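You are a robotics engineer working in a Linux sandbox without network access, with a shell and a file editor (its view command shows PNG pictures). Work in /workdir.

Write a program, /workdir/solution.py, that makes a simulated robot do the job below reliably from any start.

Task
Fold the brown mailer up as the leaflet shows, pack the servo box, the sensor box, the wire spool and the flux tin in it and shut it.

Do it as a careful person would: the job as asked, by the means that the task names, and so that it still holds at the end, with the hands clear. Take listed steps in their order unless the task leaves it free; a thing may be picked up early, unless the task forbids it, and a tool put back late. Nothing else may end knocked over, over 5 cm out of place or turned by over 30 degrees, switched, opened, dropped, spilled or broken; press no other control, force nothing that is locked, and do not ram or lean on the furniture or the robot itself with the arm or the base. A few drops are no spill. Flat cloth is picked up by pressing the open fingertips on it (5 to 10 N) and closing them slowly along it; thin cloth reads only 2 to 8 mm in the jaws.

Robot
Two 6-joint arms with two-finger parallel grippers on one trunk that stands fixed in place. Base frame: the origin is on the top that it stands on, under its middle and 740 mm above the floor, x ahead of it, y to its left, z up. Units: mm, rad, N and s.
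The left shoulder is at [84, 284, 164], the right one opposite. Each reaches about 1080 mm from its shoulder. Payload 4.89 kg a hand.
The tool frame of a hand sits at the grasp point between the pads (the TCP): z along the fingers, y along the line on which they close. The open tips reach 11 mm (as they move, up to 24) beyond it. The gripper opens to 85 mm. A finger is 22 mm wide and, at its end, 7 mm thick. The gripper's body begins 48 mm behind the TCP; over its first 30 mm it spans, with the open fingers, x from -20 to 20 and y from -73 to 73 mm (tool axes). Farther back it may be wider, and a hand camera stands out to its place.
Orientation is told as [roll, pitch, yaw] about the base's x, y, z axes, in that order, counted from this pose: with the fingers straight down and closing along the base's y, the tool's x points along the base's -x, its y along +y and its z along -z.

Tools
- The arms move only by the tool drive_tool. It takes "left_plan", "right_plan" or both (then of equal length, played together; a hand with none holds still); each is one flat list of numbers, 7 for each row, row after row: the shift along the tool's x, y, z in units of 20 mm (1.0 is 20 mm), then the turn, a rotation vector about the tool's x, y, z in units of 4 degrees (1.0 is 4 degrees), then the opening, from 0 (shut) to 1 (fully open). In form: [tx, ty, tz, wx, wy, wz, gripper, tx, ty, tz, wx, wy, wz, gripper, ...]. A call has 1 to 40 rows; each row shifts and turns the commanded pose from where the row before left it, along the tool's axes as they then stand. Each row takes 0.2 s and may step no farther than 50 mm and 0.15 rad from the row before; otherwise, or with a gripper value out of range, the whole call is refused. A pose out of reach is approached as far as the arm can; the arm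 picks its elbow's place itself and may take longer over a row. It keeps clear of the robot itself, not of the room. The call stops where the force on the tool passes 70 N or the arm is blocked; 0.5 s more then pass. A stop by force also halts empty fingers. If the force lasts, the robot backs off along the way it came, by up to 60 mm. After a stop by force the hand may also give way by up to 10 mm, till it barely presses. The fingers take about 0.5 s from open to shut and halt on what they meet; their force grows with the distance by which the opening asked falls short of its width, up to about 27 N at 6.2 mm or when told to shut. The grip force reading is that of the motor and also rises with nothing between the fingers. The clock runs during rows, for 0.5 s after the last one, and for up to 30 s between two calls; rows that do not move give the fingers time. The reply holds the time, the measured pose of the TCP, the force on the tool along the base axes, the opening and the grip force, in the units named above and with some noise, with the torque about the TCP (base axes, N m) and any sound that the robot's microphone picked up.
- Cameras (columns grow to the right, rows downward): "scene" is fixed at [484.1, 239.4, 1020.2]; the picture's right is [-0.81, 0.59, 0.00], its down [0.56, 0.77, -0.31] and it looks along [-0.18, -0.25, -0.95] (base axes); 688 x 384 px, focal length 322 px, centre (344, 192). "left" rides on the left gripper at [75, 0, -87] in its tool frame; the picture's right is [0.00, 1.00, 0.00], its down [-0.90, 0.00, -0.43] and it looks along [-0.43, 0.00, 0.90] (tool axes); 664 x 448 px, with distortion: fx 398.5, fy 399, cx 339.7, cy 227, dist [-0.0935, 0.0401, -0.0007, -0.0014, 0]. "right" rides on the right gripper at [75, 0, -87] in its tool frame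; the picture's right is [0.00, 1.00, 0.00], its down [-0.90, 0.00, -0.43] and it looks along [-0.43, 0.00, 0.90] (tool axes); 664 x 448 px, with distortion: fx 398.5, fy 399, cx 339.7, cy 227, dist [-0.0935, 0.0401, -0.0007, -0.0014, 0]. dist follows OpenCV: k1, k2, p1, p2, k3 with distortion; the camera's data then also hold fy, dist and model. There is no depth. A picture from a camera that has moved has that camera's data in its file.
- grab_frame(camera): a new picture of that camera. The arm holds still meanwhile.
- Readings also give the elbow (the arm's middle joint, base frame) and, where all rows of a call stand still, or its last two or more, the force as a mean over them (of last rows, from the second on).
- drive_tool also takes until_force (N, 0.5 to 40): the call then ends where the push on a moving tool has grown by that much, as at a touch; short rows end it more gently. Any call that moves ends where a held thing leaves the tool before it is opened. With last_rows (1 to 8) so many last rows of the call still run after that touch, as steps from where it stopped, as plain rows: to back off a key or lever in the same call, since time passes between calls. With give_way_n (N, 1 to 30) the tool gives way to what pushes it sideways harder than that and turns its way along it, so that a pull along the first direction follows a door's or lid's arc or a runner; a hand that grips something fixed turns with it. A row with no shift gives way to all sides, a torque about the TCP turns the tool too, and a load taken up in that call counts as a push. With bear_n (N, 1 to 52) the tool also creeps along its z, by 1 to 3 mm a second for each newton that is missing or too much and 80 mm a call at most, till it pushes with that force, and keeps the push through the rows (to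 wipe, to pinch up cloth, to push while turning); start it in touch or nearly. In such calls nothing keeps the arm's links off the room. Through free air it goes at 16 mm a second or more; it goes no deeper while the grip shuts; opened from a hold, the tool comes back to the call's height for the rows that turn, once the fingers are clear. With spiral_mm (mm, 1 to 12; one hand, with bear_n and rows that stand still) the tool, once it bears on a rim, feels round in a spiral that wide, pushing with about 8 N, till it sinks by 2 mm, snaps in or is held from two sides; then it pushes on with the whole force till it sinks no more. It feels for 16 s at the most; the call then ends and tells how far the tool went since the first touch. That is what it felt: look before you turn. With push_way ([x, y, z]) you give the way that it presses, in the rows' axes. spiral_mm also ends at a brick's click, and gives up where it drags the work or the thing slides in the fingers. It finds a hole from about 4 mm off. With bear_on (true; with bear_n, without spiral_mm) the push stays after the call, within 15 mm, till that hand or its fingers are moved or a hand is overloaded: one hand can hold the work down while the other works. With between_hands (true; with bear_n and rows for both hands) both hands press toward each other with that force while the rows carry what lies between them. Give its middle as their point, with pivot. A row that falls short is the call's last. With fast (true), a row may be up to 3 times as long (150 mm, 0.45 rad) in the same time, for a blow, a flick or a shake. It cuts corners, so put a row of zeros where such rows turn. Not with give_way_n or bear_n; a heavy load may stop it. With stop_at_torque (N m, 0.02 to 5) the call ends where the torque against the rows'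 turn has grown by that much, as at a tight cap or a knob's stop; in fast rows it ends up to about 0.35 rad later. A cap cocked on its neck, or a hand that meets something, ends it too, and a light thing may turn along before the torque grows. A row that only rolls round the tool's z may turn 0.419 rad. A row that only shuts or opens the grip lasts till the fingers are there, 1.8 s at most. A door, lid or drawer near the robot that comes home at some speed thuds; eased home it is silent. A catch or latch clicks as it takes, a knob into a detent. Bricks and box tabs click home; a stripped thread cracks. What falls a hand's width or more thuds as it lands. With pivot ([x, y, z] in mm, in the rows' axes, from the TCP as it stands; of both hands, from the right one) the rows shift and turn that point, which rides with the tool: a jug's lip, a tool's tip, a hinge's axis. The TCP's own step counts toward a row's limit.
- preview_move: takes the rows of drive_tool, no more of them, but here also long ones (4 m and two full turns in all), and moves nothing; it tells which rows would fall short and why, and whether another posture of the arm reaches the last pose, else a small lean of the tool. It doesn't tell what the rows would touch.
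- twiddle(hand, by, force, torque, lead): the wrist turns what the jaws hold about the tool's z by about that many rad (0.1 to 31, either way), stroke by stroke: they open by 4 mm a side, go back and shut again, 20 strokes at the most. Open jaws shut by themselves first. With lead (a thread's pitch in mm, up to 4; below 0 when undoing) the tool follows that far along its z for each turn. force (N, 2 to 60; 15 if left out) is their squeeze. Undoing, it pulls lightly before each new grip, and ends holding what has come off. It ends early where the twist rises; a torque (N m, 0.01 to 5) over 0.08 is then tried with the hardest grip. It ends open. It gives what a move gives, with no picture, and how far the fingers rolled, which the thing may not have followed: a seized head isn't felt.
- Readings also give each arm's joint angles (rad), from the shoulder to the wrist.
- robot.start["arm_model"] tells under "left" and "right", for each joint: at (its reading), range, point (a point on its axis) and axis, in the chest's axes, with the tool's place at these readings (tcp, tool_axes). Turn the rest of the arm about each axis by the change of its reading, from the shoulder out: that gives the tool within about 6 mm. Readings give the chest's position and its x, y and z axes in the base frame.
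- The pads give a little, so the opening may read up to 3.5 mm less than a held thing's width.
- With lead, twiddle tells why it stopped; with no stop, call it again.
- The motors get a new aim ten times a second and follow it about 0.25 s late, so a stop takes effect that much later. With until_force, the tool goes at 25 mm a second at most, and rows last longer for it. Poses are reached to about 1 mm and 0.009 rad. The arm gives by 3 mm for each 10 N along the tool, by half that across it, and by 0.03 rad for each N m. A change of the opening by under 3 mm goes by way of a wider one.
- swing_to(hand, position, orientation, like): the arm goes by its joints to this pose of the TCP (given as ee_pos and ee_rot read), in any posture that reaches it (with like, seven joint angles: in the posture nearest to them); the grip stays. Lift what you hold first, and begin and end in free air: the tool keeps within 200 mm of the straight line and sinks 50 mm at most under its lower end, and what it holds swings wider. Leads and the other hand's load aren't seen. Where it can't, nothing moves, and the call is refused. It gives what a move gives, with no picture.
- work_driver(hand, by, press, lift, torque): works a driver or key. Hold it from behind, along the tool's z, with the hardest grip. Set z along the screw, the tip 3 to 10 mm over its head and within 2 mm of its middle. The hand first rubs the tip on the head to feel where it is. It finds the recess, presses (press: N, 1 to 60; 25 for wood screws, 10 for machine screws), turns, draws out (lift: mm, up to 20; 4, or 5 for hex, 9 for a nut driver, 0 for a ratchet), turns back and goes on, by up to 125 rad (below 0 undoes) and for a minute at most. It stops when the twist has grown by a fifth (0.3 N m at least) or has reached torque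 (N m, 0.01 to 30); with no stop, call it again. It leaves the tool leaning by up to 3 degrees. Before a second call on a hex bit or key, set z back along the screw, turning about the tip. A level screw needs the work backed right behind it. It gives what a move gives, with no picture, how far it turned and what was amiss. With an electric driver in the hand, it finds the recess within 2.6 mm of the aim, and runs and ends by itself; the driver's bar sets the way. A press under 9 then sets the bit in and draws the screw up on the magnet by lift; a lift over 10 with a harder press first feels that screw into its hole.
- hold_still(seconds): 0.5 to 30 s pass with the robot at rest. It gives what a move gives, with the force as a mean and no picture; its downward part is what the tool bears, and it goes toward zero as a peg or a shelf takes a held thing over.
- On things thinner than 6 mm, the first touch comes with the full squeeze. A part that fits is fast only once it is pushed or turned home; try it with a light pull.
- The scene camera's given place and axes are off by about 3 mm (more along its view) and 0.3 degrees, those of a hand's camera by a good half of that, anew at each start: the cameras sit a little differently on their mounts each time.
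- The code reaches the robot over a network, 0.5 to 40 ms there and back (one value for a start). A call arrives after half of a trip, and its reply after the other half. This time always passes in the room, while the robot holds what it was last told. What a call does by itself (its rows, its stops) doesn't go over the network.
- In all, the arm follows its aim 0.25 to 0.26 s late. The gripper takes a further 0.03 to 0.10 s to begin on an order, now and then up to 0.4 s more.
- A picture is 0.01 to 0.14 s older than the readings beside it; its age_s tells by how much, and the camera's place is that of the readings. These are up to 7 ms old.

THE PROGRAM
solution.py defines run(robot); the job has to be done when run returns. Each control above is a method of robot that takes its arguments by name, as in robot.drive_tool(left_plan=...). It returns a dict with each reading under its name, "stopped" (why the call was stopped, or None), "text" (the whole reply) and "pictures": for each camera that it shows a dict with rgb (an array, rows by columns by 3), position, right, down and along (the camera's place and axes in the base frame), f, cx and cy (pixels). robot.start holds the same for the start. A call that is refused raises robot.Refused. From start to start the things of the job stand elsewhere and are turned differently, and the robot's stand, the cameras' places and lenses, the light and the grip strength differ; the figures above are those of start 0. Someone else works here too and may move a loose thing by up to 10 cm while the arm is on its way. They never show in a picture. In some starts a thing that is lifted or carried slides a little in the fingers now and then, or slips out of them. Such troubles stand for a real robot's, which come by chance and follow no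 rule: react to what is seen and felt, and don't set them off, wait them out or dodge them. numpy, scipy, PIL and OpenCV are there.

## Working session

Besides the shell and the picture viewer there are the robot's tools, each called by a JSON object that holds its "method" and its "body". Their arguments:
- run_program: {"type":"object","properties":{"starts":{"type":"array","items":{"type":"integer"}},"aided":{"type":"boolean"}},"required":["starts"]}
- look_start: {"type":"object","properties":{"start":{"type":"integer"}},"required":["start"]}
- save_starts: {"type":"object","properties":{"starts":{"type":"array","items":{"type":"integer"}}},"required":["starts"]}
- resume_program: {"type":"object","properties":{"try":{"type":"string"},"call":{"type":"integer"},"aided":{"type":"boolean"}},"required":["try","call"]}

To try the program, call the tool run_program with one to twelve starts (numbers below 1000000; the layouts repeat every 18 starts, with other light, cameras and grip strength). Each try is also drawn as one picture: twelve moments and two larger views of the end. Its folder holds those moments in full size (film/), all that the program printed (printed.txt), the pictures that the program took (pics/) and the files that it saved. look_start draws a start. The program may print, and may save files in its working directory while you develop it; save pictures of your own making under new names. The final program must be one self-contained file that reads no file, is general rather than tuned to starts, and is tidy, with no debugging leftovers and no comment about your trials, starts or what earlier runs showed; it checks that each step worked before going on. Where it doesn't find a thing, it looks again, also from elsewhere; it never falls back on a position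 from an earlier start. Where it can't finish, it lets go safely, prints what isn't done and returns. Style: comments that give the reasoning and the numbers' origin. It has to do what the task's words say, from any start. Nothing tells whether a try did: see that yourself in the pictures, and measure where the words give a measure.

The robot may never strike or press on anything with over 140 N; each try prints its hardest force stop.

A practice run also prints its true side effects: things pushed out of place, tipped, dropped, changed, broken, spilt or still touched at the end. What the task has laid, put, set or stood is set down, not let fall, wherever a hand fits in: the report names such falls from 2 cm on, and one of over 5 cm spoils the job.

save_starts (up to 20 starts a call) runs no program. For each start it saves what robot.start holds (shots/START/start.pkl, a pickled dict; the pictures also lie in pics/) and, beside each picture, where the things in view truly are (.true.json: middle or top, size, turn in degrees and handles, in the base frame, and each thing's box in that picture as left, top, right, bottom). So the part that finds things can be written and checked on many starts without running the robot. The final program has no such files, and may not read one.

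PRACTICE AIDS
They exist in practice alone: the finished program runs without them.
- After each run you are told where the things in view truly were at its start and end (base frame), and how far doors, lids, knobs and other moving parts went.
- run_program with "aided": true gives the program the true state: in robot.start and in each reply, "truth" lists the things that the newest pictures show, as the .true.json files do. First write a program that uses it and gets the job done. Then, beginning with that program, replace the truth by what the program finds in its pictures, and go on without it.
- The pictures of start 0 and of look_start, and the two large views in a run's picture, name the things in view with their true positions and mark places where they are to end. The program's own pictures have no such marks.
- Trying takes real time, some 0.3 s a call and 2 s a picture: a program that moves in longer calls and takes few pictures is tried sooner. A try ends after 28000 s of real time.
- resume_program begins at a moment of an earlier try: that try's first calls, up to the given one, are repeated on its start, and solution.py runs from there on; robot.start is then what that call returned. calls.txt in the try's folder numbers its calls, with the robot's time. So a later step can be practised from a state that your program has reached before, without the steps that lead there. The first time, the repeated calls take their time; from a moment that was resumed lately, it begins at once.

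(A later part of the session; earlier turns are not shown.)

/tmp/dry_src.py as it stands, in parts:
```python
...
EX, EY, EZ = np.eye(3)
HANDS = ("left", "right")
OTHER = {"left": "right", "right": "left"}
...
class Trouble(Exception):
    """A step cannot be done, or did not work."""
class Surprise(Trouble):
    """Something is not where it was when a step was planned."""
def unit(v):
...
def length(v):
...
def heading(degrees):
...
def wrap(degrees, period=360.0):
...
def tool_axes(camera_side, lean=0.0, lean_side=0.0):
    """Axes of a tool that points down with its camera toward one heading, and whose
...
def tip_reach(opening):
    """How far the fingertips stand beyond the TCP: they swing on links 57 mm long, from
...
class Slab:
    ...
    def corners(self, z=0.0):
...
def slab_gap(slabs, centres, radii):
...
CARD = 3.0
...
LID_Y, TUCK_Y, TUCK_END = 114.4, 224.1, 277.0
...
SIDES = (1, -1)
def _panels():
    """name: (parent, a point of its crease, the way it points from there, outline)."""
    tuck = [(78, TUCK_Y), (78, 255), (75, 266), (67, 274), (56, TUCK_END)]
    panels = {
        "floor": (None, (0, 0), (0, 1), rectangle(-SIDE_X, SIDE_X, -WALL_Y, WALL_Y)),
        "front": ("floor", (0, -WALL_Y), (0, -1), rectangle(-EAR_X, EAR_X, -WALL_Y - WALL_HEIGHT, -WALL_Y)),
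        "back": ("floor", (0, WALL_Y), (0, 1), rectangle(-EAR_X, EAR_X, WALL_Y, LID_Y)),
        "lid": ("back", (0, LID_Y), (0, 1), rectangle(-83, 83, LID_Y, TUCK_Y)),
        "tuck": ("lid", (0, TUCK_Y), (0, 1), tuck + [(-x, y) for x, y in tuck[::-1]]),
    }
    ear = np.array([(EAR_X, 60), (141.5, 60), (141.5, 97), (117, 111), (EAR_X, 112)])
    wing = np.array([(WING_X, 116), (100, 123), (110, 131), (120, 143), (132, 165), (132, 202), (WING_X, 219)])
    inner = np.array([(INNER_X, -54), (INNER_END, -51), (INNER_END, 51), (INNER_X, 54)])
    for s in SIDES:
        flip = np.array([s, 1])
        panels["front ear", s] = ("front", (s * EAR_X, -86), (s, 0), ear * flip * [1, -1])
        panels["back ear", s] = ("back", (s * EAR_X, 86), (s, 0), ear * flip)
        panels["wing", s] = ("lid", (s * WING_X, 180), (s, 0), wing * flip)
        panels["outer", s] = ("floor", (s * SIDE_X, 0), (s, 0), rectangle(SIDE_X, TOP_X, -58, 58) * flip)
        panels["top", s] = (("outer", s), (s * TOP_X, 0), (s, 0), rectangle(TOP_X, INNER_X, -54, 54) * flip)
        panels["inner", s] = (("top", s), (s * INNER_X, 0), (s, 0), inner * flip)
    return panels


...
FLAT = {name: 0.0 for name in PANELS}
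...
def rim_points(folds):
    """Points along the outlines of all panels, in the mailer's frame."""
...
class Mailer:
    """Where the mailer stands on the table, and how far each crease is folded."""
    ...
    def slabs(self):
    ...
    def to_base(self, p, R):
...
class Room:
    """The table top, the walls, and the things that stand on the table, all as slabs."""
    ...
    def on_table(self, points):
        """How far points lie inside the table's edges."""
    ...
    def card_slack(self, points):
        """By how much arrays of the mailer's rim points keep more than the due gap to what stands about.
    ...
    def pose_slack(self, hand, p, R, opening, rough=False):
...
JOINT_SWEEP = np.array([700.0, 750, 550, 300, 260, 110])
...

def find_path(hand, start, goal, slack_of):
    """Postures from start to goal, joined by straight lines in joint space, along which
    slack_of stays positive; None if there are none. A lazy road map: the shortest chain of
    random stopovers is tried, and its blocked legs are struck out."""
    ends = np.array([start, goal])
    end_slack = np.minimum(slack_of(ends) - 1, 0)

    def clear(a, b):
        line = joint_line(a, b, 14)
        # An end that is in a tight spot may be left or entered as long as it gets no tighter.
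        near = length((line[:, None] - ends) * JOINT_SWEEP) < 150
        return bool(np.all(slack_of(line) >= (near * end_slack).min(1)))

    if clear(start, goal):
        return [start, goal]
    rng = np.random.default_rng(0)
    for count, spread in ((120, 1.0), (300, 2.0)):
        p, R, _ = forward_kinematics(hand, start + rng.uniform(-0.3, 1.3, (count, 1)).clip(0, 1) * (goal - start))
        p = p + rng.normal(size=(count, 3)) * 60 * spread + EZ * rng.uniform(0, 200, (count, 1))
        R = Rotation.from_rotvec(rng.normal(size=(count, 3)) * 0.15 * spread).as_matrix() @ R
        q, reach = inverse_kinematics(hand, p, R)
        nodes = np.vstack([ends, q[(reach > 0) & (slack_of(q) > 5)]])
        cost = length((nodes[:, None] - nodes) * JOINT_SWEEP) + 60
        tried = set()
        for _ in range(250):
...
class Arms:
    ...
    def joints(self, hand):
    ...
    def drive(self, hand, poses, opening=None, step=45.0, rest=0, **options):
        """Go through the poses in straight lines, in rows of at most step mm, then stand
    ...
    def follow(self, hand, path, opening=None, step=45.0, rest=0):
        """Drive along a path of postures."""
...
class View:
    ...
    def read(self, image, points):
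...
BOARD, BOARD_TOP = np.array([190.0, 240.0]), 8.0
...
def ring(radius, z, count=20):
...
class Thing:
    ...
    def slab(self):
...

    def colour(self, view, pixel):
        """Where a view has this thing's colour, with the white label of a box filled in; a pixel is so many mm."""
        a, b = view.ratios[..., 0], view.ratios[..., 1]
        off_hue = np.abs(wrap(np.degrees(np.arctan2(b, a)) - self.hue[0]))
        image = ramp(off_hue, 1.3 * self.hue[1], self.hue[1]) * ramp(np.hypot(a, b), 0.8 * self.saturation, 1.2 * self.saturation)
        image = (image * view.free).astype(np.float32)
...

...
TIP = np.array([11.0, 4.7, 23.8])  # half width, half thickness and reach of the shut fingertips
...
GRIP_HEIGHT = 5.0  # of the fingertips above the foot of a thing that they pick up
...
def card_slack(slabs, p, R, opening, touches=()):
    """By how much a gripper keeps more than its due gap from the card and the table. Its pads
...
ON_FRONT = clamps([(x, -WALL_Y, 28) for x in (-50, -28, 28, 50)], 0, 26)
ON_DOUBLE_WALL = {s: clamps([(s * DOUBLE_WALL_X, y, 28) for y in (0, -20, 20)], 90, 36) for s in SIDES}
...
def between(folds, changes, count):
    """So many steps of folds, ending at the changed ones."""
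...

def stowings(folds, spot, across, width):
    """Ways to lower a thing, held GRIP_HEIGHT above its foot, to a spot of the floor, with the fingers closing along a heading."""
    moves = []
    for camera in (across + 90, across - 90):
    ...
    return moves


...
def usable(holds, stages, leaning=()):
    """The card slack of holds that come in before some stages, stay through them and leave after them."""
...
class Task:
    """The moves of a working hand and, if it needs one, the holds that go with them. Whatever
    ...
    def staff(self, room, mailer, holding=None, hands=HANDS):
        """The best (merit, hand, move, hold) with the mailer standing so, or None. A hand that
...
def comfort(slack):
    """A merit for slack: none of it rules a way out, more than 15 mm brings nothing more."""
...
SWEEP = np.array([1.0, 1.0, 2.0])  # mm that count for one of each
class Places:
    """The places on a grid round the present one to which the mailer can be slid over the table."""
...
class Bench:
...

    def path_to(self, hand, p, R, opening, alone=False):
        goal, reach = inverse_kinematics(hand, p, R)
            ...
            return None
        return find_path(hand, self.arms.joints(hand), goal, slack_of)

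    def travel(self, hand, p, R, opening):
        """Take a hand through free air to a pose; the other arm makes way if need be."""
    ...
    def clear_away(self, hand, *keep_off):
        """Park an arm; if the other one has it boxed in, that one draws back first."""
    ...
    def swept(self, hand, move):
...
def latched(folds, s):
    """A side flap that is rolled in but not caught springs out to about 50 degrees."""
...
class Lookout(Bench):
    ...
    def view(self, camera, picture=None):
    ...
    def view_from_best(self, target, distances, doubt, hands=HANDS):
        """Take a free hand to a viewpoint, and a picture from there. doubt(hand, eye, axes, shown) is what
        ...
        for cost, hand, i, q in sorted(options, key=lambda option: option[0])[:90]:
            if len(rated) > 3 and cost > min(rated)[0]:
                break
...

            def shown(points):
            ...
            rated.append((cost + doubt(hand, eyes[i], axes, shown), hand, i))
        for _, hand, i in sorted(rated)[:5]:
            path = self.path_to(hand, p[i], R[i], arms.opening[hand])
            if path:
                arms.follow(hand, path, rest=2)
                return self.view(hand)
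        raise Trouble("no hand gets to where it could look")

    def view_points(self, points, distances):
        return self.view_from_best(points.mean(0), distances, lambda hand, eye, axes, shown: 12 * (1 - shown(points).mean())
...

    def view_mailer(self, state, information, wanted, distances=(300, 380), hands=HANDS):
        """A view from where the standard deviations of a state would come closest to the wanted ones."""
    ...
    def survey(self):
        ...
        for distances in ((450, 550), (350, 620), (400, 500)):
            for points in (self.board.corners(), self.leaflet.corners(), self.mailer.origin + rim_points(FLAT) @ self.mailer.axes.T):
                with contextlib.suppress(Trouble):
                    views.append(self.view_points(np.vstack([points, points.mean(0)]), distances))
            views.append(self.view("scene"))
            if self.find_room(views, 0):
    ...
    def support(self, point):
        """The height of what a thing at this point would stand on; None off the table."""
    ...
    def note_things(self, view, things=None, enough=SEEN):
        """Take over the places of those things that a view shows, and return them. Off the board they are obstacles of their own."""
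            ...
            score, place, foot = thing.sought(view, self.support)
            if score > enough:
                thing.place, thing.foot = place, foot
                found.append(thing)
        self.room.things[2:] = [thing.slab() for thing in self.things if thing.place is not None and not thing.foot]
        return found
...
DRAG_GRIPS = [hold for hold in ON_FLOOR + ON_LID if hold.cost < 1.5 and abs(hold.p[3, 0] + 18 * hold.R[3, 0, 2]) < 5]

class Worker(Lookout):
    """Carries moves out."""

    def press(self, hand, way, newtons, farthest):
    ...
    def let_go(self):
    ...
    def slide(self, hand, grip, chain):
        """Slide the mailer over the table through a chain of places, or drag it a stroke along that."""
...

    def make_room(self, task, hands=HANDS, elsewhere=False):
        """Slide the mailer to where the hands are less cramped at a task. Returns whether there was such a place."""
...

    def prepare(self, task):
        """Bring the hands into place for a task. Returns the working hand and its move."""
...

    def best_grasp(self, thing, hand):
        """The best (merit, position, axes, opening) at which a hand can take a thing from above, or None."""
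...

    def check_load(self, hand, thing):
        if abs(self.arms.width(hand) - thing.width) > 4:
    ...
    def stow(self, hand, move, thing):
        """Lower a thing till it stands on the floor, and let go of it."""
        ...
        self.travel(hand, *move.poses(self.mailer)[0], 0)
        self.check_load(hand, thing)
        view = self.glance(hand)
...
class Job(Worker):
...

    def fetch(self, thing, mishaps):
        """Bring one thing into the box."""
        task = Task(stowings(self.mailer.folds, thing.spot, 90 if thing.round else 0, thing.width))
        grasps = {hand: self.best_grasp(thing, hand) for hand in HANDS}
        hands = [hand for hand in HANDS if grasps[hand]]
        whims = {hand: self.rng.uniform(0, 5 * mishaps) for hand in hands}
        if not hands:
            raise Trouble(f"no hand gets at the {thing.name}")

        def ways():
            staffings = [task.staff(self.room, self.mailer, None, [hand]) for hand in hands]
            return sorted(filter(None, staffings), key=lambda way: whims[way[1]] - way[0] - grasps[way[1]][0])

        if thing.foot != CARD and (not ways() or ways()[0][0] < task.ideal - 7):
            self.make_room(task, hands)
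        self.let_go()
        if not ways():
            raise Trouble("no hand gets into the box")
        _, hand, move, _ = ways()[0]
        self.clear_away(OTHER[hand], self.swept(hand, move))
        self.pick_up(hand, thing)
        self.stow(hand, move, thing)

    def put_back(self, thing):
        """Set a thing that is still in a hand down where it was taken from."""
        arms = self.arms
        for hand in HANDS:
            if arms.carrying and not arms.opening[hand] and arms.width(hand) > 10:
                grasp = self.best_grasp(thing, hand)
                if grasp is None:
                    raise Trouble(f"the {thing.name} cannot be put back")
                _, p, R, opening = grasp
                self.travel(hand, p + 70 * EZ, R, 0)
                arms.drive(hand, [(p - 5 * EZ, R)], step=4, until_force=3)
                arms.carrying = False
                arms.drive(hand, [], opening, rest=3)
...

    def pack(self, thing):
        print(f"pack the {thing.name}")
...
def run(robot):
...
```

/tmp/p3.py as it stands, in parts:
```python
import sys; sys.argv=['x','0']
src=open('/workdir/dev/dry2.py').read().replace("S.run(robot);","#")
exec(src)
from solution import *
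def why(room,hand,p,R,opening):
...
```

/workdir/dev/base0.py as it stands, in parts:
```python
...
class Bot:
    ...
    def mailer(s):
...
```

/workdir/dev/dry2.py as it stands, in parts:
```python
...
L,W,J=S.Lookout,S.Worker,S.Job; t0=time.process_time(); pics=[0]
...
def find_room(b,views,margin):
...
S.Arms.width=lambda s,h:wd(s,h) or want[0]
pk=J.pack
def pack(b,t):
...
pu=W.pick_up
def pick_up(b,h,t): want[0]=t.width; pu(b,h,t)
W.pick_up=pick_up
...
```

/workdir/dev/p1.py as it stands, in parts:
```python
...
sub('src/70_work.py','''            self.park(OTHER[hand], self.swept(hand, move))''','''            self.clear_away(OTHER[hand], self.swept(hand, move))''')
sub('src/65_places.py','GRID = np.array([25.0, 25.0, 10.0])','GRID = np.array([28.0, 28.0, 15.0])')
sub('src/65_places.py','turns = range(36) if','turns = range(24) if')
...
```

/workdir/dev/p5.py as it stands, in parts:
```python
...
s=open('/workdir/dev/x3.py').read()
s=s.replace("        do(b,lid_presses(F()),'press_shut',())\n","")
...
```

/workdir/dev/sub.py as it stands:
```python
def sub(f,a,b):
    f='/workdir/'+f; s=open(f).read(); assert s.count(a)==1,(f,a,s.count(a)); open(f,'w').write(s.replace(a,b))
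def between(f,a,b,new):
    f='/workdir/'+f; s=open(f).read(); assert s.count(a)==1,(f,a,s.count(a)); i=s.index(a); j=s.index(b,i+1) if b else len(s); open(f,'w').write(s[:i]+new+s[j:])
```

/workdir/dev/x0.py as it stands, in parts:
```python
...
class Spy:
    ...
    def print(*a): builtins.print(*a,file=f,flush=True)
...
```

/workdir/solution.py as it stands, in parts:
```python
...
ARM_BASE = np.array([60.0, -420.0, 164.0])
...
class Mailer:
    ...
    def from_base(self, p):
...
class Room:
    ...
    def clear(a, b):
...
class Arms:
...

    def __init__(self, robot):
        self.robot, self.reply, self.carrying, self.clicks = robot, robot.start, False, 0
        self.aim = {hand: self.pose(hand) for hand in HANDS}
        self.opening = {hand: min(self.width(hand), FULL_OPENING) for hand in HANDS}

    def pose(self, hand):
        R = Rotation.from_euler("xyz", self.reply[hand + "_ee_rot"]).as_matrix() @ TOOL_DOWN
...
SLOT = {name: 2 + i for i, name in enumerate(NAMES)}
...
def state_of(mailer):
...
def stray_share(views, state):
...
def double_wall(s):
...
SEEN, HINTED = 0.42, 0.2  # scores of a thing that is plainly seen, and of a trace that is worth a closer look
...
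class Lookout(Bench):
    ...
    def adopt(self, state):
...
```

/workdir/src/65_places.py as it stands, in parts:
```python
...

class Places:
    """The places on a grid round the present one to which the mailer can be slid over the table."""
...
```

```bash
cd /workdir && export OMP_NUM_THREADS=1 OPENBLAS_NUM_THREADS=1 && cat > /tmp/p4.py <<'E'
import sys; sys.argv=['x','2']
src=open('/workdir/dev/dry2.py').read().replace("S.run(robot);","#")
exec(src)
exec(open('/tmp/p3.py').read().split('exec(src)')[1].split('j=J')[0])
j=J(robot); j.find_room([],0)
F={**FLAT,'front':87,'back':47,'tuck':23,('front ear',1):-10,('front ear',-1):-10}
j.mailer=Mailer(267,-428,261,F)
print('card',j.room.card_slack(j.mailer.origin+rim_points(F)@j.mailer.axes.T), j.room.on_table(j.mailer.origin))
grips=[h for h in ON_FRONT if h.cost<.7 and abs(h.p[3,0])<40]
print(usable(grips,[F]))
for g in ON_FRONT:
    print(g.p[3],g.cost,[why(j.room,h,*j.mailer.to_base(g.p,g.R),g.opening) for h in HANDS])
P=Places(j.room,j.mailer,grips); print(len(P.places),np.isfinite(P.costs).sum())
E
python3 /tmp/p4.py
```

```text
card 59.40573662590657 152.9999999999999
[4.5 4.5 4.5 4.5 4.5 4.5 4.5 4.5 4.5 4.5 4.5 4.5]
[-50.  -56.4  51.8] 0.0 [(np.float64(-15.069351196289062), 'sh=-15@1'), (np.float64(-39.775821685791016), 'thing=-9@2 self=-39@1 joint=-3@3(q3) reach=-8@0')]
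[-43.8 -56.4  51. ] 0.6 [(np.float64(-40.0), 'sh=-34@1 mast=-2@0 joint=-40@0(q3) reach=-40@0'), (np.float64(-92.47813415527344), 'mast=-79@2 self=-92@2 reach=-25@2')]
[-38.1 -56.4  48.6] 1.2 [(np.float64(-52.501243591308594), 'sh=-52@0 mast=-21@0 joint=-40@0(q3) reach=-40@0'), (np.float64(-100.0), 'self=-100@3 joint=-3@0(q6) reach=-14@3')]
[-56.2 -56.4  51. ] 0.6 [(np.float64(7.2374420166015625), ''), (np.float64(-15.804428100585938), 'self=-15@3 joint=-1@3(q3) reach=-1@3')]
[-61.9 -56.4  48.6] 1.2 [(np.float64(19.145477294921875), ''), (np.float64(6.36658433710236), '')]
[-50.  -56.4  51.8] 0.0 [(np.float64(-15.069351196289062), 'sh=-15@1'), (np.float64(-39.775821685791016), 'thing=-9@2 self=-39@1 joint=-3@3(q3) reach=-8@0')]
[-43.8 -56.4  51. ] 0.6 [(np.float64(-40.0), 'sh=-34@1 mast=-2@0 joint=-40@0(q3) reach=-40@0'), (np.float64(-91.46957397460938), 'mast=-79@2 self=-91@3 reach=-25@2')]
[-38.1 -56.4  48.6] 1.2 [(np.float64(-52.501243591308594), 'sh=-52@0 mast=-21@0 joint=-40@0(q3) reach=-40@0'), (np.float64(-98.98966979980469), 'self=-98@3 reach=-14@3')]
[-56.2 -56.4  51. ] 0.6 [(np.float64(7.2374420166015625), ''), (np.float64(-15.804428100585938), 'self=-15@3 joint=-1@3(q3) reach=-1@3')]
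[-61.9 -56.4  48.6] 1.2 [(np.float64(27.7567138671875), ''), (np.float64(6.36658433710236), '')]
[-28.  -56.4  51.8] 0.0 [(np.float64(-27.457313537597656), 'sh=-27@1'), (np.float64(-53.877467060607565), 'thing=-20@3 mast=-53@0 self=-52@1 joint=-2@3(q3) reach=-16@0')]
[-21.8 -56.4  51. ] 0.6 [(np.float64(-42.06829833984375), 'sh=-42@1 mast=-7@0 joint=-40@0(q3) reach=-40@0'), (np.float64(-100.91446685791016), 'mast=-55@3 self=-100@2 reach=-24@3')]
[-16.1 -56.4  48.6] 1.2 [(np.float64(-60.090003967285156), 'sh=-60@0 mast=-25@0 joint=-40@0(q3) reach=-40@0'), (np.float64(-106.74759674072266), 'self=-106@2 joint=-5@0(q6) reach=-5@3')]
[-34.2 -56.4  51. ] 0.6 [(np.float64(-7.807563781738281), 'sh=-7@2'), (np.float64(-24.932693481445312), 'self=-24@3 joint=-4@3(q3) reach=-4@3')]
[-39.9 -56.4  48.6] 1.2 [(np.float64(11.915496826171875), ''), (np.float64(-5.7723846435546875), 'self=-5@3')]
[-28.  -56.4  51.8] 0.0 [(np.float64(-27.457313537597656), 'sh=-27@1'), (np.float64(-55.25798416137695), 'thing=-20@3 mast=-53@0 self=-55@2 joint=-2@3(q3) reach=-16@0')]
[-21.8 -56.4  51. ] 0.6 [(np.float64(-42.06829833984375), 'sh=-42@1 mast=-7@0 joint=-40@0(q3) reach=-40@0'), (np.float64(-91.03286743164062), 'mast=-55@3 self=-91@3 reach=-24@3')]
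[-16.1 -56.4  48.6] 1.2 [(np.float64(-60.090003967285156), 'sh=-60@0 mast=-25@0 joint=-40@0(q3) reach=-40@0'), (np.float64(-95.10741424560547), 'self=-95@3 reach=-5@3')]
[-34.2 -56.4  51. ] 0.6 [(np.float64(-7.807563781738281), 'sh=-7@2'), (np.float64(-24.932693481445312), 'self=-24@3 joint=-4@3(q3) reach=-4@3')]
[-39.9 -56.4  48.6] 1.2 [(np.float64(12.03167724609375), ''), (np.float64(-5.7723846435546875), 'self=-5@3')]
[ 28.  -56.4  51.8] 0.0 [(np.float64(-41.212440490722656), 'sh=-41@1 joint=-2@0(q3) reach=-2@0'), (np.float64(-85.64686270941696), 'mast=-85@3 self=-80@3 joint=-1@3(q3) reach=-25@0')]
[ 34.2 -56.4  51. ] 0.6 [(np.float64(-65.40665435791016), 'sh=-65@0 mast=-18@3 joint=-40@0(q3) reach=-40@0'), (np.float64(-85.18474578857422), 'self=-85@2 joint=-1@0(q6) reach=-9@3')]
[ 39.9 -56.4  48.6] 1.2 [(np.float64(-75.80904388427734), 'sh=-75@0 mast=-35@0 joint=-40@0(q3) reach=-40@0'), (np.float64(-64.31031799316406), 'self=-64@3 joint=-7@0(q6) reach=-7@0')]
[ 21.8 -56.4  51. ] 0.6 [(np.float64(-35.451072692871094), 'sh=-35@1'), (np.float64(-37.22723388671875), 'thing=-12@3 mast=-7@3 self=-37@3 joint=-8@3(q3) reach=-12@3')]
[ 16.1 -56.4  48.6] 1.2 [(np.float64(-20.848480224609375), 'sh=-20@2'), (np.float64(-48.728302001953125), 'self=-48@3 joint=-10@3(q3) reach=-10@3')]
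[ 28.  -56.4  51.8] 0.0 [(np.float64(-41.212440490722656), 'sh=-41@1 joint=-2@0(q3) reach=-2@0'), (np.float64(-94.06696319580078), 'mast=-85@3 self=-94@2 joint=-1@3(q3) reach=-25@0')]
[ 34.2 -56.4  51. ] 0.6 [(np.float64(-65.40665435791016), 'sh=-65@0 mast=-18@3 joint=-40@0(q3) reach=-40@0'), (np.float64(-94.95777130126953), 'self=-94@3 reach=-9@3')]
[ 39.9 -56.4  48.6] 1.2 [(np.float64(-75.80904388427734), 'sh=-75@0 mast=-35@0 joint=-40@0(q3) reach=-40@0'), (np.float64(-102.57595825195312), 'self=-102@3')]
[ 21.8 -56.4  51. ] 0.6 [(np.float64(-35.451072692871094), 'sh=-35@1'), (np.float64(-37.22723388671875), 'thing=-12@3 mast=-7@3 self=-37@3 joint=-8@3(q3) reach=-12@3')]
[ 16.1 -56.4  48.6] 1.2 [(np.float64(-20.848480224609375), 'sh=-20@2'), (np.float64(-48.728302001953125), 'self=-48@3 joint=-10@3(q3) reach=-10@3')]
[ 50.  -56.4  51.8] 0.0 [(np.float64(-40.0), 'sh=-37@1 mast=-3@0 joint=-40@0(q3) reach=-40@0'), (np.float64(-76.9654541015625), 'mast=-40@3 self=-76@3 joint=-2@3(q3) reach=-23@0')]
[ 56.2 -56.4  51. ] 0.6 [(np.float64(-74.8864974975586), 'sh=-74@0 mast=-23@3 joint=-40@0(q3) reach=-40@0'), (np.float64(-68.68962860107422), 'self=-68@3 joint=-3@0(q6) reach=-3@0')]
[ 61.9 -56.4  48.6] 1.2 [(np.float64(-80.34281158447266), 'sh=-80@0 mast=-38@0 joint=-40@0(q3) reach=-40@0'), (np.float64(-45.21055603027344), 'self=-45@3 joint=-8@0(q6) reach=-8@0')]
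[ 43.8 -56.4  51. ] 0.6 [(np.float64(-40.91468811035156), 'sh=-40@1'), (np.float64(-77.20245822044973), 'thing=-20@1 mast=-77@3 self=-37@3 joint=-9@3(q3) reach=-19@3')]
[ 38.1 -56.4  48.6] 1.2 [(np.float64(-29.76378631591797), 'sh=-29@1'), (np.float64(-63.736053466796875), 'self=-63@3 joint=-14@3(q3) reach=-14@3')]
[ 50.  -56.4  51.8] 0.0 [(np.float64(-40.0), 'sh=-37@1 mast=-3@0 joint=-40@0(q3) reach=-40@0'), (np.float64(-101.70133209228516), 'mast=-40@3 self=-101@2 joint=-2@3(q3) reach=-23@0')]
[ 56.2 -56.4  51. ] 0.6 [(np.float64(-74.8864974975586), 'sh=-74@0 mast=-23@3 joint=-40@0(q3) reach=-40@0'), (np.float64(-108.43585205078125), 'self=-108@3')]
[ 61.9 -56.4  48.6] 1.2 [(np.float64(-80.34281158447266), 'sh=-80@0 mast=-38@0 joint=-40@0(q3) reach=-40@0'), (np.float64(-83.42963790893555), 'self=-83@3')]
[ 43.8 -56.4  51. ] 0.6 [(np.float64(-40.91468811035156), 'sh=-40@1'), (np.float64(-77.20245822044973), 'thing=-20@1 mast=-77@3 self=-47@2 joint=-9@3(q3) reach=-19@3')]
[ 38.1 -56.4  48.6] 1.2 [(np.float64(-29.76378631591797), 'sh=-29@1'), (np.float64(-63.736053466796875), 'self=-63@3 joint=-14@3(q3) reach=-14@3')]
2171 0
```

```bash
cd /workdir && export OMP_NUM_THREADS=1 OPENBLAS_NUM_THREADS=1 && cat > /tmp/ed.py <<'E'
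import sys; sys.path.insert(0,'/workdir/dev')
from sub import *
sub('src/40_plan.py','def find_path(hand, start, goal, slack_of):','def find_path(hand, start, goal, slack_of, detours=True):')
sub('src/40_plan.py','for count, spread in ((120, 1.0), (300, 2.0)):','for count, spread in ((120, 1.0), (300, 2.0)) * detours:')
sub('src/70_bench.py','def path_to(self, hand, p, R, opening, alone=False):','def path_to(self, hand, p, R, opening, alone=False, detours=True):')
sub('src/70_bench.py','return find_path(hand, self.arms.joints(hand), goal, slack_of)','return find_path(hand, self.arms.joints(hand), goal, slack_of, detours)')
sub('src/72_look.py','''        for _, hand, i in sorted(rated)[:5]:
            path = self.path_to(hand, p[i], R[i], arms.opening[hand])
            if path:
                arms.follow(hand, path, rest=2)
                return self.view(hand)
''','''        for detours, count in ((False, 10), (True, 3)):
            for _, hand, i in sorted(rated)[:count]:
                path = self.path_to(hand, p[i], R[i], arms.opening[hand], detours=detours)
                if path:
                    arms.follow(hand, path, rest=2)
                    return self.view(hand)
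''')
sub('src/72_look.py','if len(rated) > 3 and cost','if len(rated) > 9 and cost')
between('src/72_look.py','    def view_points(','    def view_mailer','''    def view_points(self, points, distances, facing=EZ):
        return self.view_from_best(points.mean(0), distances, lambda hand, eye, axes, shown: 12 * (1 - shown(points).mean())
                                   + 4 * (1 - unit(eye - points.mean(0)) @ facing))

''')
sub('src/72_look.py','''            for points in (self.board.corners(), self.leaflet.corners(), self.mailer.origin + rim_points(FLAT) @ self.mailer.axes.T):
                with contextlib.suppress(Trouble):
                    views.append(self.view_points(np.vstack([points, points.mean(0)]), distances))
''','''            for points, facing in ((self.board.corners(), EZ), (self.leaflet.corners(), self.leaflet.axes[:, 2]),
                                   (self.mailer.origin + rim_points(FLAT) @ self.mailer.axes.T, EZ)):
                with contextlib.suppress(Trouble):
                    views.append(self.view_points(np.vstack([points, points.mean(0)]), distances, facing))
''')
# exits
between('src/74_work.py','    def make_room(','    def prepare','''    def grips_to_slide(self):
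        """The holds by which the mailer can be slid: first the plainest ones, then all."""
        folds = self.mailer.folds
        if folds["front"] > 70:
            grips = ON_FRONT + [hold for s in SIDES if latched(folds, s) for hold in ON_DOUBLE_WALL[s]]
        else:
            grips = [grip for grip in DRAG_GRIPS if grip.p[3, 1] < LID_Y or folds["back"] < 5]
        grips = [grip for grip, slack in zip(grips, usable(grips, [folds])) if slack > 0]
        plain = [grip for grip in grips if self.holding and grip is self.holding[1]
                 or grip.cost < 0.7 and (abs(grip.p[3, 0]) < 40 or abs(grip.p[3, 1]) < 10)]
        return [some for some in (plain, grips) if some]

    def make_room(self, task, hands=HANDS, elsewhere=False):
        """Slide the mailer to where the hands are less cramped at a task, and from where they can get it
        away again. Returns whether there was such a place."""
        def merit_at(place):
            mailer = self.mailer.moved(*place)
            if elsewhere and length((place - self.mailer.place) * SWEEP) < 80:
                return -np.inf
            return (task.staff(self.room, mailer, None, hands) or [-np.inf])[0]

        def merit_with_exit(place):
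            merit = merit_at(place)
            if np.isfinite(merit) and grips[0].clamps:
                p, R = self.mailer.moved(*place).to_base(np.array([g.p for g in grips]), np.array([g.R for g in grips]))
                merit += comfort(max(self.room.pose_slack(hand, p, R, 36.0, True)[0].min(1).max() for hand in HANDS) - 8)
            return merit

        for grips in self.grips_to_slide():
            found = Places(self.room, self.mailer, grips, self.holding).best(merit_with_exit, task.ideal - 3)
            if found and found[0] > merit_at(self.mailer.place) + 1:
                self.slide(*found[1:])
                return True
        return False

''')
# things
sub('src/58_things.py','''    def colour(self, view, pixel):''','''    def grips(self, leans=(0,)):
        """Ways to grip this thing, as (the camera's heading from the thing's own, lean toward it, width).
        Only an upright grip over a box's length is of use in the mailer."""
        sides = [(camera, self.width) for camera in (range(0, 360, 20) if self.round else (90, -90))]
        sides += [(camera, self.size[1]) for camera in (0, 180) if any(leans) and not self.round]
        return [(camera, lean, width) for camera, width in sides for lean in leans]

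    def gripped(self, camera, lean, width):
        """The tool's pose for a grip. Leaning pads reach past the middle, so that their lowest corners are there."""
        side = self.place[2] + camera
        R = tool_axes(side, lean, side)
        tips = np.r_[self.place[:2], self.foot + GRIP_HEIGHT + TIP[0] * abs(R[2, 0])] - 0.7 * TIP[0] * np.sign(lean) * heading(side)
        return tips - tip_reach(width) * R[:, 2], R

    def colour(self, view, pixel):''')
between('src/74_work.py','    def best_grasp(','    def check_load','''    def best_grasp(self, thing, grips, hands=HANDS):
        """The best Grasp among some grips, or None."""
        near = [other.slab() for other in self.things if other.name != thing.name and other.place is not None]
        near += [slab for slab in self.mailer.slabs().values() if slab.corners()[:, 2].max() > CARD]
        room, options = Room(self.room.table, self.room.walls, [self.leaflet]), []
        for hand, width, spare in itertools.product(hands, {grip[2] for grip in grips}, (20, 9)):
            some = [grip for grip in grips if grip[2] == width]
            p, R = (np.array(part)[:, None] for part in zip(*[thing.gripped(*grip) for grip in some]))
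            slack, q, balls, radii = room.pose_slack(hand, p - np.array([0, 30, 65, 100])[:, None] * R[..., 2], R.repeat(4, 1), width + spare)
            merits = (comfort(slack.min(1) + 2) + comfort(3 * (slab_gap(near, balls, radii).min(1) + 3)) + spare / 10
                      - length((q[:, -1] - self.arms.joints(hand)) * JOINT_SWEEP) / 600)
            options += [Grasp(merit - abs(grip[1]) / 15, hand, grip, width + spare) for merit, grip in zip(merits, some) if np.isfinite(merit)]
        return max(options, default=None)

    def pick_up(self, thing, grips, hand):
        """The thing is sought once more from just above it."""
        arms = self.arms
        for _ in range(3):
            grasp, was = self.best_grasp(thing, grips, [hand]), thing.place
            if grasp is None:
                raise Surprise(f"the {thing.name} is out of this hand's reach")
            p, R = thing.gripped(*grasp.grip)
            self.clear_away(OTHER[hand], self.room.pose_slack(hand, p - np.outer([0, 100], R[:, 2]), np.array([R, R]), grasp.opening)[2:])
            self.travel(hand, p - 100 * R[:, 2], R, grasp.opening)
            if not self.note_things(self.view(hand), [thing]):
                raise Surprise(f"the {thing.name} is gone")
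            if length((thing.place - was)[:2]) < 8 and abs(thing.place[2] - was[2]) < 10:
                break
        p, R = thing.gripped(*grasp.grip)
        arms.drive(hand, [(p - 35 * R[:, 2], R)], step=25)
        if arms.drive(hand, [(p, R)], step=5, rest=1, until_force=8):
            raise Surprise(f"a finger came down on the {thing.name}")
        arms.drive(hand, [], 0, rest=4)
        self.grasp, arms.carrying = grasp, True
        self.check_load(thing)
        arms.drive(hand, [(p + 10 * EZ, R)], step=5)
        arms.drive(hand, [(p + 10 * EZ - 60 * R[:, 2], R)], step=20)

    def set_down(self, thing):
        """Set the thing that a hand carries down at its place on the board or the table."""
        arms, (_, hand, grip, opening) = self.arms, self.grasp
        p, R = thing.gripped(*grip)
        self.travel(hand, p + 10 * EZ - 75 * R[:, 2], R, 0)
        self.check_load(thing)
        arms.drive(hand, [(p + 16 * EZ, R)], step=15)
        arms.drive(hand, [(p - 8 * EZ, R)], step=3, until_force=3)
        arms.carrying = False
        arms.drive(hand, [], opening, rest=3)
        arms.drive(hand, [(p - 100 * R[:, 2], R)], step=15, rest=2)
        self.note_things(self.view(hand), [thing])

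    def bring_out(self, thing):
        """A thing close to an arm's foot or to a wall can only be taken by a leaning hand. It is
        moved to a free spot nearby, from which it can be taken upright."""
        grasp, rng, best = self.best_grasp(thing, thing.grips(LEANS)), np.random.default_rng(3), (-np.inf, None)
        if grasp is None:
            raise Trouble(f"no hand gets at the {thing.name}")
        about = [other.slab() for other in self.things if other is not thing and other.place is not None]
        about += list(self.mailer.slabs().values())
        for shift in rng.normal(size=(400, 3)) * [1, 1, 0.6] * np.linspace(60, 220, 400)[:, None]:
            moved = copy.copy(thing)
            moved.place = thing.place + shift
            around = moved.place * [1, 1, 0] + ring(42, 0, 8)
            feet = {self.support(point) for point in around}
            if feet in ({0.0}, {BOARD_TOP}) and slab_gap(about, around + 10 * EZ, 0) > 8 and self.room.on_table(around).min() > 20:
                moved.foot = feet.pop()
                grasps = self.best_grasp(moved, [grasp.grip], [grasp.hand]), self.best_grasp(moved, thing.grips())
                if all(grasps):
                    best = max(best, (sum(g.merit for g in grasps) - length(shift) / 100, moved), key=lambda spot: spot[0])
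            if best[0] > -1:
                break
        if best[1] is None:
            raise Trouble(f"there is no free spot for the {thing.name}")
        self.pick_up(thing, [grasp.grip], grasp.hand)
        thing.place, thing.foot = best[1].place, best[1].foot
        self.set_down(thing)

''')
between('src/74_work.py','    def check_load','    def stow','''    def check_load(self, thing):
        if abs(self.arms.width(self.grasp.hand) - self.grasp.grip[2]) > 4:
            self.arms.carrying = False
            raise Surprise(f"the {thing.name} is not in the fingers")

''')
sub('src/74_work.py','self.check_load(hand, thing)','self.check_load(thing)')
sub('src/74_work.py','''class Worker(Lookout):
    """Carries moves out."""
''','''LEANS = (0, 15, -15, 30, -30, 45, -45)
Grasp = collections.namedtuple("Grasp", "merit hand grip opening")


class Worker(Lookout):
    """Carries moves out."""
    grasp = None  # the last one with which a thing was taken
''')
sub('src/74_work.py','''< 5]


LEANS''','''< 5]
LEANS''')
sub('src/72_look.py','''            if score > enough:
''','''            if score > enough:
                if thing.place is not None:  # a box looks the same when turned by half, a round thing always
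                    place[2] = thing.place[2] + (0 if thing.round else wrap(place[2] - thing.place[2], 180))
''')
between('src/80_job.py','    def fetch(','    def pack(','''    def fetch(self, thing, mishaps):
        """Bring one thing into the box."""
        self.let_go()
        upright = self.best_grasp(thing, thing.grips())
        if thing.foot != CARD and (upright is None or upright.merit < -4):
            self.bring_out(thing)
        task = Task(stowings(self.mailer.folds, thing.spot, 90 if thing.round else 0, thing.width))
        grasps = {hand: self.best_grasp(thing, thing.grips(), [hand]) for hand in HANDS}
        hands = [hand for hand in HANDS if grasps[hand]]
        whims = {hand: self.rng.uniform(0, 5 * mishaps) for hand in hands}
        if not hands:
            raise Trouble(f"no hand gets at the {thing.name}")

        def ways():
            staffings = [task.staff(self.room, self.mailer, None, [hand]) for hand in hands]
            return sorted(filter(None, staffings), key=lambda way: whims[way[1]] - way[0] - grasps[way[1]].merit)

        if thing.foot != CARD and (not ways() or ways()[0][0] < task.ideal - 7):
            self.make_room(task, hands)
        self.let_go()
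        if not ways():
            raise Trouble("no hand gets into the box")
        _, hand, move, _ = ways()[0]
        self.clear_away(OTHER[hand], self.swept(hand, move))
        self.pick_up(thing, thing.grips(), hand)
        self.stow(hand, move, thing)

    def put_back(self, thing):
        """A thing that is still in a hand goes back to where it was taken from."""
        with contextlib.suppress(Surprise):
            if self.arms.carrying:
                self.check_load(thing)
                self.set_down(thing)

''')
E
python3 /tmp/ed.py && sed -i 's/^def pick_up(b,h,t): want\[0\]=t.width; pu(b,h,t)/def pick_up(b,t,g,h): want[0]=g[0][2]; pu(b,t,g,h)/' dev/dry2.py && sed -i 's/^pk=J.pack/bo=W.bring_out\ndef bring_out(b,t): was=t.place; bo(b,t); print("   brought out",was,t.place,b.grasp)\nW.bring_out=bring_out\npk=J.pack/' dev/dry2.py && cat src/*.py > /tmp/dry_src.py && (timeout 500 python3 dev/dry2.py 2 > /tmp/d2.txt 2>&1 & timeout 500 python3 dev/dry2.py 0 > /tmp/d0.txt 2>&1; wait); cat /tmp/d2.txt; echo; cat /tmp/d0.txt
```

```text
   t=46 cpu=3 0.0/0.0 left start the front wall
   t=60 cpu=3 2.5/0.0 left fold the front wall
   t=93 cpu=4 -2.0/-0.8 right start the tuck flap
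   slide left clamp [ 323. -148.   96.] [ 323. -428.  291.] 12
   t=153 cpu=9 0.0/0.0 right raise the back wall
   slide left clamp [ 323. -428.  -69.] [ 323. -232.  231.] 8
   t=208 cpu=12 -0.9/-0.4 right fold the back wall
   t=264 cpu=14 -1.6/-1.5 left fold the left back ear
   t=301 cpu=15 0.6/-1.8 left fold the left front ear
   slide left clamp [ 323. -232. -129.] [ 323. -260.   -9.] 9
   t=351 cpu=18 -2.7/-1.5 right fold the right back ear
   t=388 cpu=21 -0.8/-1.8 right fold the right front ear
   t=416 cpu=21 -4.7/-0.5 right raise the right side
   t=453 cpu=22 -7.3/-4.4 right roll the right side in
   slide left clamp [ 323. -260.   -9.] [ 295. -428.  261.] 7
   t=530 cpu=25 -1.6/0.0 left raise the left side
   slide right clamp [ 295. -428.  -99.] [ 295. -148.  231.] 11
   t=578 cpu=27 -3.9/-3.4 left roll the left side in
pack the servo box
   brought out [182. 310. -95.] [ 308.9   94.7 -195.7] Grasp(merit=np.float64(-1.4154330837293854), hand='right', grip=(90, 15, 52), opening=72)
   t=671 cpu=30
pack the sensor box
   t=697 cpu=31
pack the wire spool
   t=721 cpu=31
pack the flux tin
   t=744 cpu=31
   t=744 cpu=32 0.0/0.0 left fold the left wing
   slide left clamp [ 295. -148. -129.] [ 211. -288.  -39.] 7
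   t=797 cpu=37 -0.8/0.0 right fold the right wing
   slide left clamp [ 211. -288.  -39.] [211. -92. 216.] 11
   t=873 cpu=39 -2.0/-1.2 right bend the tuck flap
   t=912 cpu=40 -2.2/-2.2 right tuck the lid in
The mailer is folded, packed and shut.
END t=967 cpu=40 pics=82

   t=39 cpu=3 0.0/0.0 left start the front wall
   t=53 cpu=3 1.8/0.0 left fold the front wall
   slide left clamp [306. -88.  73.] [278. -88. 223.] 11
   t=101 cpu=6 -2.2/-0.8 left start the tuck flap
   t=124 cpu=7 -0.8/0.0 left raise the back wall
   t=165 cpu=8 -0.4/-0.4 right fold the back wall
   t=216 cpu=9 -1.5/-1.5 left fold the left back ear
   t=254 cpu=10 0.7/-1.8 left fold the left front ear
   slide right clamp [ 278.  -88. -137.] [ 306. -536.   58.] 17
   t=290 cpu=13 -2.9/-1.5 left fold the right back ear
   t=341 cpu=14 -3.4/-1.8 left fold the right front ear
   slide right clamp [ 306. -536.   58.] [ 306. -284.   73.] 10
   t=383 cpu=16 1.1/-0.5 left raise the right side
   t=405 cpu=16 -7.5/-4.4 left roll the right side in
   slide left clamp [ 306. -284.   73.] [  54. -172.  208.] 10
   t=484 cpu=20 -1.2/0.0 left raise the left side
   t=520 cpu=21 -4.0/-3.4 left roll the left side in
pack the servo box
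   t=594 cpu=22
pack the sensor box
   slide right clamp [  54. -172. -152.] [-58. 248. 163.] 19
(the left arm cannot make way)
   slide right clamp [  54. -172. -152.] [-58. 248. 163.] 19
(the left arm cannot make way)
   slide right clamp [  54. -172. -152.] [-58. 248. 163.] 19
(the left arm cannot make way)
   slide right clamp [  54. -172. -152.] [-58. 248. 163.] 19
(the left arm cannot make way)
   slide right clamp [  54. -172. -152.] [-58. 248. 163.] 19
(the left arm cannot make way)
   slide right clamp [  54. -172. -152.] [-58. 248. 163.] 19
(the left arm cannot make way)
   slide right clamp [  54. -172. -152.] [-58. 248. 163.] 19
(the left arm cannot make way)
   slide right clamp [  54. -172. -152.] [-58. 248. 163.] 19
(the left arm cannot make way)
   slide right clamp [  54. -172. -152.] [-58. 248. 163.] 19
(the left arm cannot make way)
   slide right clamp [  54. -172. -152.] [-58. 248. 163.] 19
(the left arm cannot make way)
Not finished: the sensor box does not get to its place.
Not packed: sensor box, wire spool, flux tin
The mailer is not known to be shut.
END t=660 cpu=55 pics=74
```

```bash
cd /workdir && export OMP_NUM_THREADS=1 OPENBLAS_NUM_THREADS=1 && cat > /tmp/ed.py <<'E'
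import sys; sys.path.insert(0,'/workdir/dev')
from sub import *
sub('src/65_places.py','''class Places:''','''def roominess(place):
    """A merit for keeping the mailer away from the mast and the arms' feet, where little can be done with it."""
    feet = np.hypot(place[0] - ARM_BASE[0], abs(place[1]) + ARM_BASE[1])
    return (min(feet - 310, 0) + min(length(place[:2]) - 250, 0)) / 35


class Places:''')
sub('src/74_work.py','''            mailer = self.mailer.moved(*place)
            if elsewhere and length((place - self.mailer.place) * SWEEP) < 80:
                return -np.inf
            return (task.staff(self.room, mailer, None, hands) or [-np.inf])[0]
''','''            if any(length((place - other) * SWEEP) < 80 for other in self.barred + [self.mailer.place] * elsewhere):
                return -np.inf
            return (task.staff(self.room, self.mailer.moved(*place), None, hands) or [-np.inf])[0] + roominess(place)
''')
sub('src/74_work.py','''                self.slide(*found[1:])
                return True
''','''                self.barred.append(found[3][-1])
                self.slide(*found[1:])
                self.barred.clear()
                return True
''')
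sub('src/74_work.py','''    grasp = None  # the last one with which a thing was taken
''','''
    def __init__(self, robot):
        super().__init__(robot)
        self.grasp = None  # the last one with which a thing was taken
        self.barred = []  # places to which the mailer could not be slid from the present one
''')
E
python3 /tmp/ed.py
cat > dev/h.py <<'E'

# ======== dev harness
import time, pickle, traceback, builtins, os, resource
np.set_printoptions(precision=1,suppress=True,linewidth=220)
TN={'front':'front wall','back':'back wall','lid':'lid','tuck':'tuck flap'}
for s_,w_ in ((1,'right'),(-1,'left')):
    for a_,b_ in (('front ear','front ear'),('back ear','back ear'),('wing','lid wing'),('outer','outer wall'),('top','wall top'),('inner','inner wall')): TN[a_,s_]=w_+' '+b_
SHORT={k:(k if isinstance(k,str) else ''.join(w[0] for w in k[0].split())+'+-'[k[1]<0]) for k in TN}
class Enough(BaseException): pass
class Spy:
    def __init__(s,robot):
        s.r=robot; s.start=robot.start; s.Refused=robot.Refused; s.T={}; s.seen=set(); s.note(robot.start); s.b=None; s.n=0; s.told={}; s.h='left'; s.t=robot.start['time']; s.f=open('rows.txt','w')
    def note(s,l):
        s.seen=set()
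        for t in l.get('truth',[]): s.T[t['name']]=t; s.seen.add(t['name'])
        return l
    def folds(s): return ' '.join('%s=%d'%(SHORT[k],s.T['brown mailer '+n]['now']) for k,n in TN.items() if 'brown mailer '+n in s.T and s.told.get(k,0)!=round(s.T['brown mailer '+n]['now']) and not s.told.update({k:round(s.T['brown mailer '+n]['now'])}))
    def __getattr__(s,name):
        f=getattr(s.r,name)
        def g(**k):
            if s.t>STOP_T: raise Enough()
            l=s.note(f(**k)); s.n+=1; s.t=l.get('time',s.t)
            if name in('drive_tool','hold_still'):
                h=s.h='left' if 'left_plan' in k else 'right' if 'right_plan' in k else s.h; m=s.b.mailer or Mailer(0,0,0); t=s.T.get('brown mailer',{})
                F=np.array(l.get(h+'_mean force',l[h+'_force']))
                builtins.print(' #%d %s t%.0f'%(s.n,h[0],l['time']),m.from_base(np.array(l[h+'_ee_pos'])),'F',F@m.axes,'w%.1f'%l[h+'_gripper_width'],s.folds(),'H',np.array(l[OTHER[h]+'_force'])@m.axes,m.from_base(np.array(t.get('centre',[0,0,0])))[:2],'%.0f'%wrap(t.get('yaw',0)-m.yaw),t.get('tilt') or '',(l['stopped'] or '')[:110],[x for x in l['text'].split('\n') if 'lick' in x or 'hear' in x or 'thud' in x] or '',file=s.f,flush=True)
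            return l
        return g
_run=run
def run(robot):
    global print
    f=open('log.txt','w'); spy=Spy(robot); recs=[]; t0=time.time()
    def print(*a):
        for o in (f,spy.f): builtins.print('[%d t%.0f]'%(spy.n,spy.t),*a,file=o,flush=True)
    def true_mailer(b):
        t=spy.T.get('brown mailer')
        return t and Mailer(t['centre'][0],t['centre'][1],t['yaw'],{**b.mailer.folds,**{k:spy.T['brown mailer '+n]['now'] for k,n in TN.items() if 'brown mailer '+n in spy.seen}})
    def compare(b,tag,names=()):
        m=true_mailer(b)
        if not m: return print('   ',tag,b.mailer.place,' '.join('%s=%.0f'%(SHORT[k],b.mailer.folds[k]) for k in names))
        e=np.r_[m.from_base(b.mailer.origin)[:2],wrap(b.mailer.yaw-m.yaw)]; d={k:b.mailer.folds[k]-m.folds[k] for k in TN}
        fast=[k for s in SIDES if latched(m.folds,s) and latched(b.mailer.folds,s) for k in double_wall(s)]
        bad=length(e[:2])>4 or abs(e[2])>2.5 or any(abs(d[k])>10 for k in TN if k not in fast)
        print('   ',tag,'err',e,' '.join('%s=%.0f(%+.0f)'%(SHORT[k],m.folds[k],d[k]) for k in TN if k in names or abs(d[k])>4 and k not in fast),'BAD' if bad else '')
        if bad and OVERRIDE: b.adopt(state_of(m))
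    def wrap_method(cls,name):
        def deco(g):
            old=getattr(cls,name); setattr(cls,name,lambda *a,**k:g(old,*a,**k))
        return deco
    @wrap_method(Lookout,'__init__')
    def _(old,b,r): spy.b=b; b.mailer=None; old(b,r)
    @wrap_method(Lookout,'view')
    def _(old,b,camera,picture=None):
        v=old(b,camera,picture); B=[b.arms.balls(h) for h in HANDS]
        v.rec=dict(call=0 if picture else spy.n,camera=camera,balls=np.vstack([B[0][0],B[1][0]]).astype('f4'),radii=np.r_[B[0][1],B[1][1]].astype('f4'),mount=b.mounts[camera].copy(),truth=[spy.T[n] for n in spy.seen],leaflet=b.leaflet and b.leaflet.corners(),board=b.board and b.board.corners(4),pose=b.arms.pose(camera) if camera!='scene' else None)
        recs.append(('view',v.rec)); return v
    @wrap_method(Lookout,'judge')
    def _(old,b,views,guesses,limits,spread):
        t=time.process_time(); fit=old(b,views,guesses,limits,spread); m=true_mailer(b)
        recs.append(('judge',dict(views=[v.rec for v in views],guesses=guesses,limits=limits,spread=spread,state=fit.state,truth=m and state_of(m))))
        print('      judge',[v.rec['call'] for v in views],views[-1].camera,'match %.2f stray %.2f'%(fit.match,stray_share(views,fit.state)),'sig',fit.sigma[:3],[round(float(fit.sigma[SLOT[n]]),1) for n in limits],'%.1fs'%(time.process_time()-t)); return fit
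    @wrap_method(Lookout,'look')
    def _(old,b,outcomes=({},),limits=None,**k):
        try: old(b,outcomes,limits,**k)
        except Trouble as e:
            print('    LOOK FAILED',e)
            if not OVERRIDE: raise
        compare(b,'look',list(limits or ()))
    @wrap_method(Lookout,'glance')
    def _(old,b,hand):
        was=b.mailer.place
        try: return old(b,hand)
        finally: compare(b,'glance moved %s'%(b.mailer.place-was))
    @wrap_method(Lookout,'find_room')
    def _(old,b,views,margin):
        r=old(b,views,margin); T=spy.T; ax=lambda s:np.degrees(np.arctan2(s.axes[1,0],s.axes[0,0]))
        tr=lambda key:[(np.array(t['centre'][:2]),t['yaw']) for n,t in T.items() if key in n and 'centre' in t][:1]
        print('    room',r,'table',b.room.table.origin[:2],'%.0f'%ax(b.room.table),'leaflet',(b.leaflet.origin+96*heading(ax(b.leaflet)+90))[:2],'%.0f'%ax(b.leaflet),tr('leaflet'),'board',b.board.origin[:2],'%.0f'%ax(b.board),tr('board'),'blank',b.mailer.place); return r
    @wrap_method(Lookout,'calibrate')
    def _(old,b):
        old(b); print('    mounts',*[np.round(b.mounts[h]*[1,1,1,10,10,10],1) for h in HANDS]); compare(b,'calibrated')
    @wrap_method(Lookout,'note_things')
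    def _(old,b,view,things=None,enough=SEEN):
        found=old(b,view,things,enough); out=[]
        for t in things or b.things:
            T=spy.T.get(t.name)
            if t in found: out.append('%s %s'%(t.name[:4],'%s/%s'%(t.place,t.foot) if not T else np.r_[t.place[:2]-T['centre'][:2],0 if t.round else wrap(t.place[2]-T['yaw'],180),t.foot+t.height/2-T['centre'][2]]))
            elif things: out.append(t.name[:4]+' MISSED')
            if things and T and t.foot==CARD: out.append('in box at %s %.0f'%(true_mailer(b).from_base(np.array(T['centre'])),wrap(T['yaw']-b.mailer.yaw,180)))
        print('    things',view.rec['call'],view.camera,*out); return found
    @wrap_method(Thing,'slide_in')
    def _(old,t,view,p,R):
        r=old(t,view,p,R); T=spy.T.get(t.name); print('    slide_in',r,T and (np.array(T['centre'])-p)@R); return r
    @wrap_method(Worker,'slide')
    def _(old,b,h,g,c): print('  slide',h,'clamp' if g.clamps else 'drag',c[0],c[-1],len(c)); old(b,h,g,c)
    @wrap_method(Worker,'bring_out')
    def _(old,b,t): was=t.place; old(b,t); print('  brought out',was,t.place,b.grasp[1:])
    @wrap_method(Worker,'prepare')
    def _(old,b,task):
        h,m=old(b,task); o=b.holding and b.holding[1]
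        print('  prepared',h,m.p[2],m.R[2][:,2]*100,'hold',o and (o.p[3],o.R[3][:,2]*100),'cpu %.0f real %.0f mem %d'%(time.process_time(),time.time()-t0,resource.getrusage(0).ru_maxrss/1e3)); return h,m
    try: (RUN or _run)(spy)
    except Enough: print('ENOUGH')
    except Exception: print('CRASH',traceback.format_exc())
    print('END cpu %.0f real %.0f'%(time.process_time(),time.time()-t0),os.getpid(),os.cpu_count())
    pickle.dump(recs,open('recs.pkl','wb'))
E
cat > build.sh <<'E'
#!/bin/sh
# build.sh            -> final single file
# build.sh STOP_T OVERRIDE [extra.py] -> with the logging harness
cd /workdir
if [ -n "$1" ]; then (cat src/*.py; echo "STOP_T,OVERRIDE,RUN=$1,$2,None"; cat dev/h.py; [ -n "$3" ] && cat dev/$3) > solution.py
else cat src/*.py > solution.py; fi; python3 -m py_compile solution.py
E
./build.sh 150 True; cat shots/2/pics/000_scene.true.json | head -c 1500
(for i in $(seq 1 60); do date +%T; ps -eo pid,pcpu,rss,args --sort=-pcpu | head -4; sleep 20; done > /tmp/ps.txt 2>&1 &) 
```

```text
{"time_s": 0.0, "things": [{"name": "brown mailer", "centre": [323.0, -148.0, 2.0], "size": [186.0, 113.0, 3.0], "yaw": 96.0, "tilt": 0, "foot_top_z": [0.0, 3.0], "box": [281, 154, 354, 217]}, {"name": "servo box", "centre": [182.0, 310.0, 17.0], "size": [52.0, 36.0, 18.0], "yaw": -95.0, "tilt": 0, "foot_top_z": [8.0, 26.0], "box": [463, 263, 475, 272]}, {"name": "brown mailer inside", "top": [319.0, -149.0, 3.0], "size": [142.0, 86.0], "yaw": 96.0}, {"name": "sensor box", "centre": [282.0, 203.0, 17.0], "size": [50.0, 34.0, 17.0], "yaw": -105.0, "tilt": 0, "foot_top_z": [8.0, 25.0], "box": [406, 249, 429, 274]}, {"name": "wire spool", "centre": [168.0, 221.0, 17.0], "size": [38.0, 38.0, 18.0], "yaw": -99.0, "tilt": 0, "foot_top_z": [8.0, 26.0], "box": [445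, 231, 458, 244]}, {"name": "flux tin", "centre": [296.0, 292.0, 17.0], "size": [39.0, 39.0, 17.0], "yaw": -79.0, "tilt": 0, "foot_top_z": [8.0, 25.0], "box": [432, 283, 450, 301]}, {"name": "packing board", "centre": [234.0, 256.0, 4.0], "size": [190.0, 240.0, 8.0], "yaw": -99.0, "tilt": 0, "foot_top_z": [0.0, 8.0], "box": [384, 215, 480, 327]}, {"name": "brown mailer right front ear", "centre": [395.0, -26.0, 2.0], "handles": [[390.0, -7.0, 2.0]], "moves": "turns", "axis": [1.0, 0.1, 0.0], "pivot": [400.0, -50.0, 2.0], "now": -0.0, "shut_open": [90.0, 0.0], "box": [310, 217, 337, 238]}, {"name": "brown mailer front wall", "centre": [408.0, -140.0, 2.0], "moves": "turns", "axis": [0.1, -1.0, 0.0], "pivot": [379.0, -143.0, 
```

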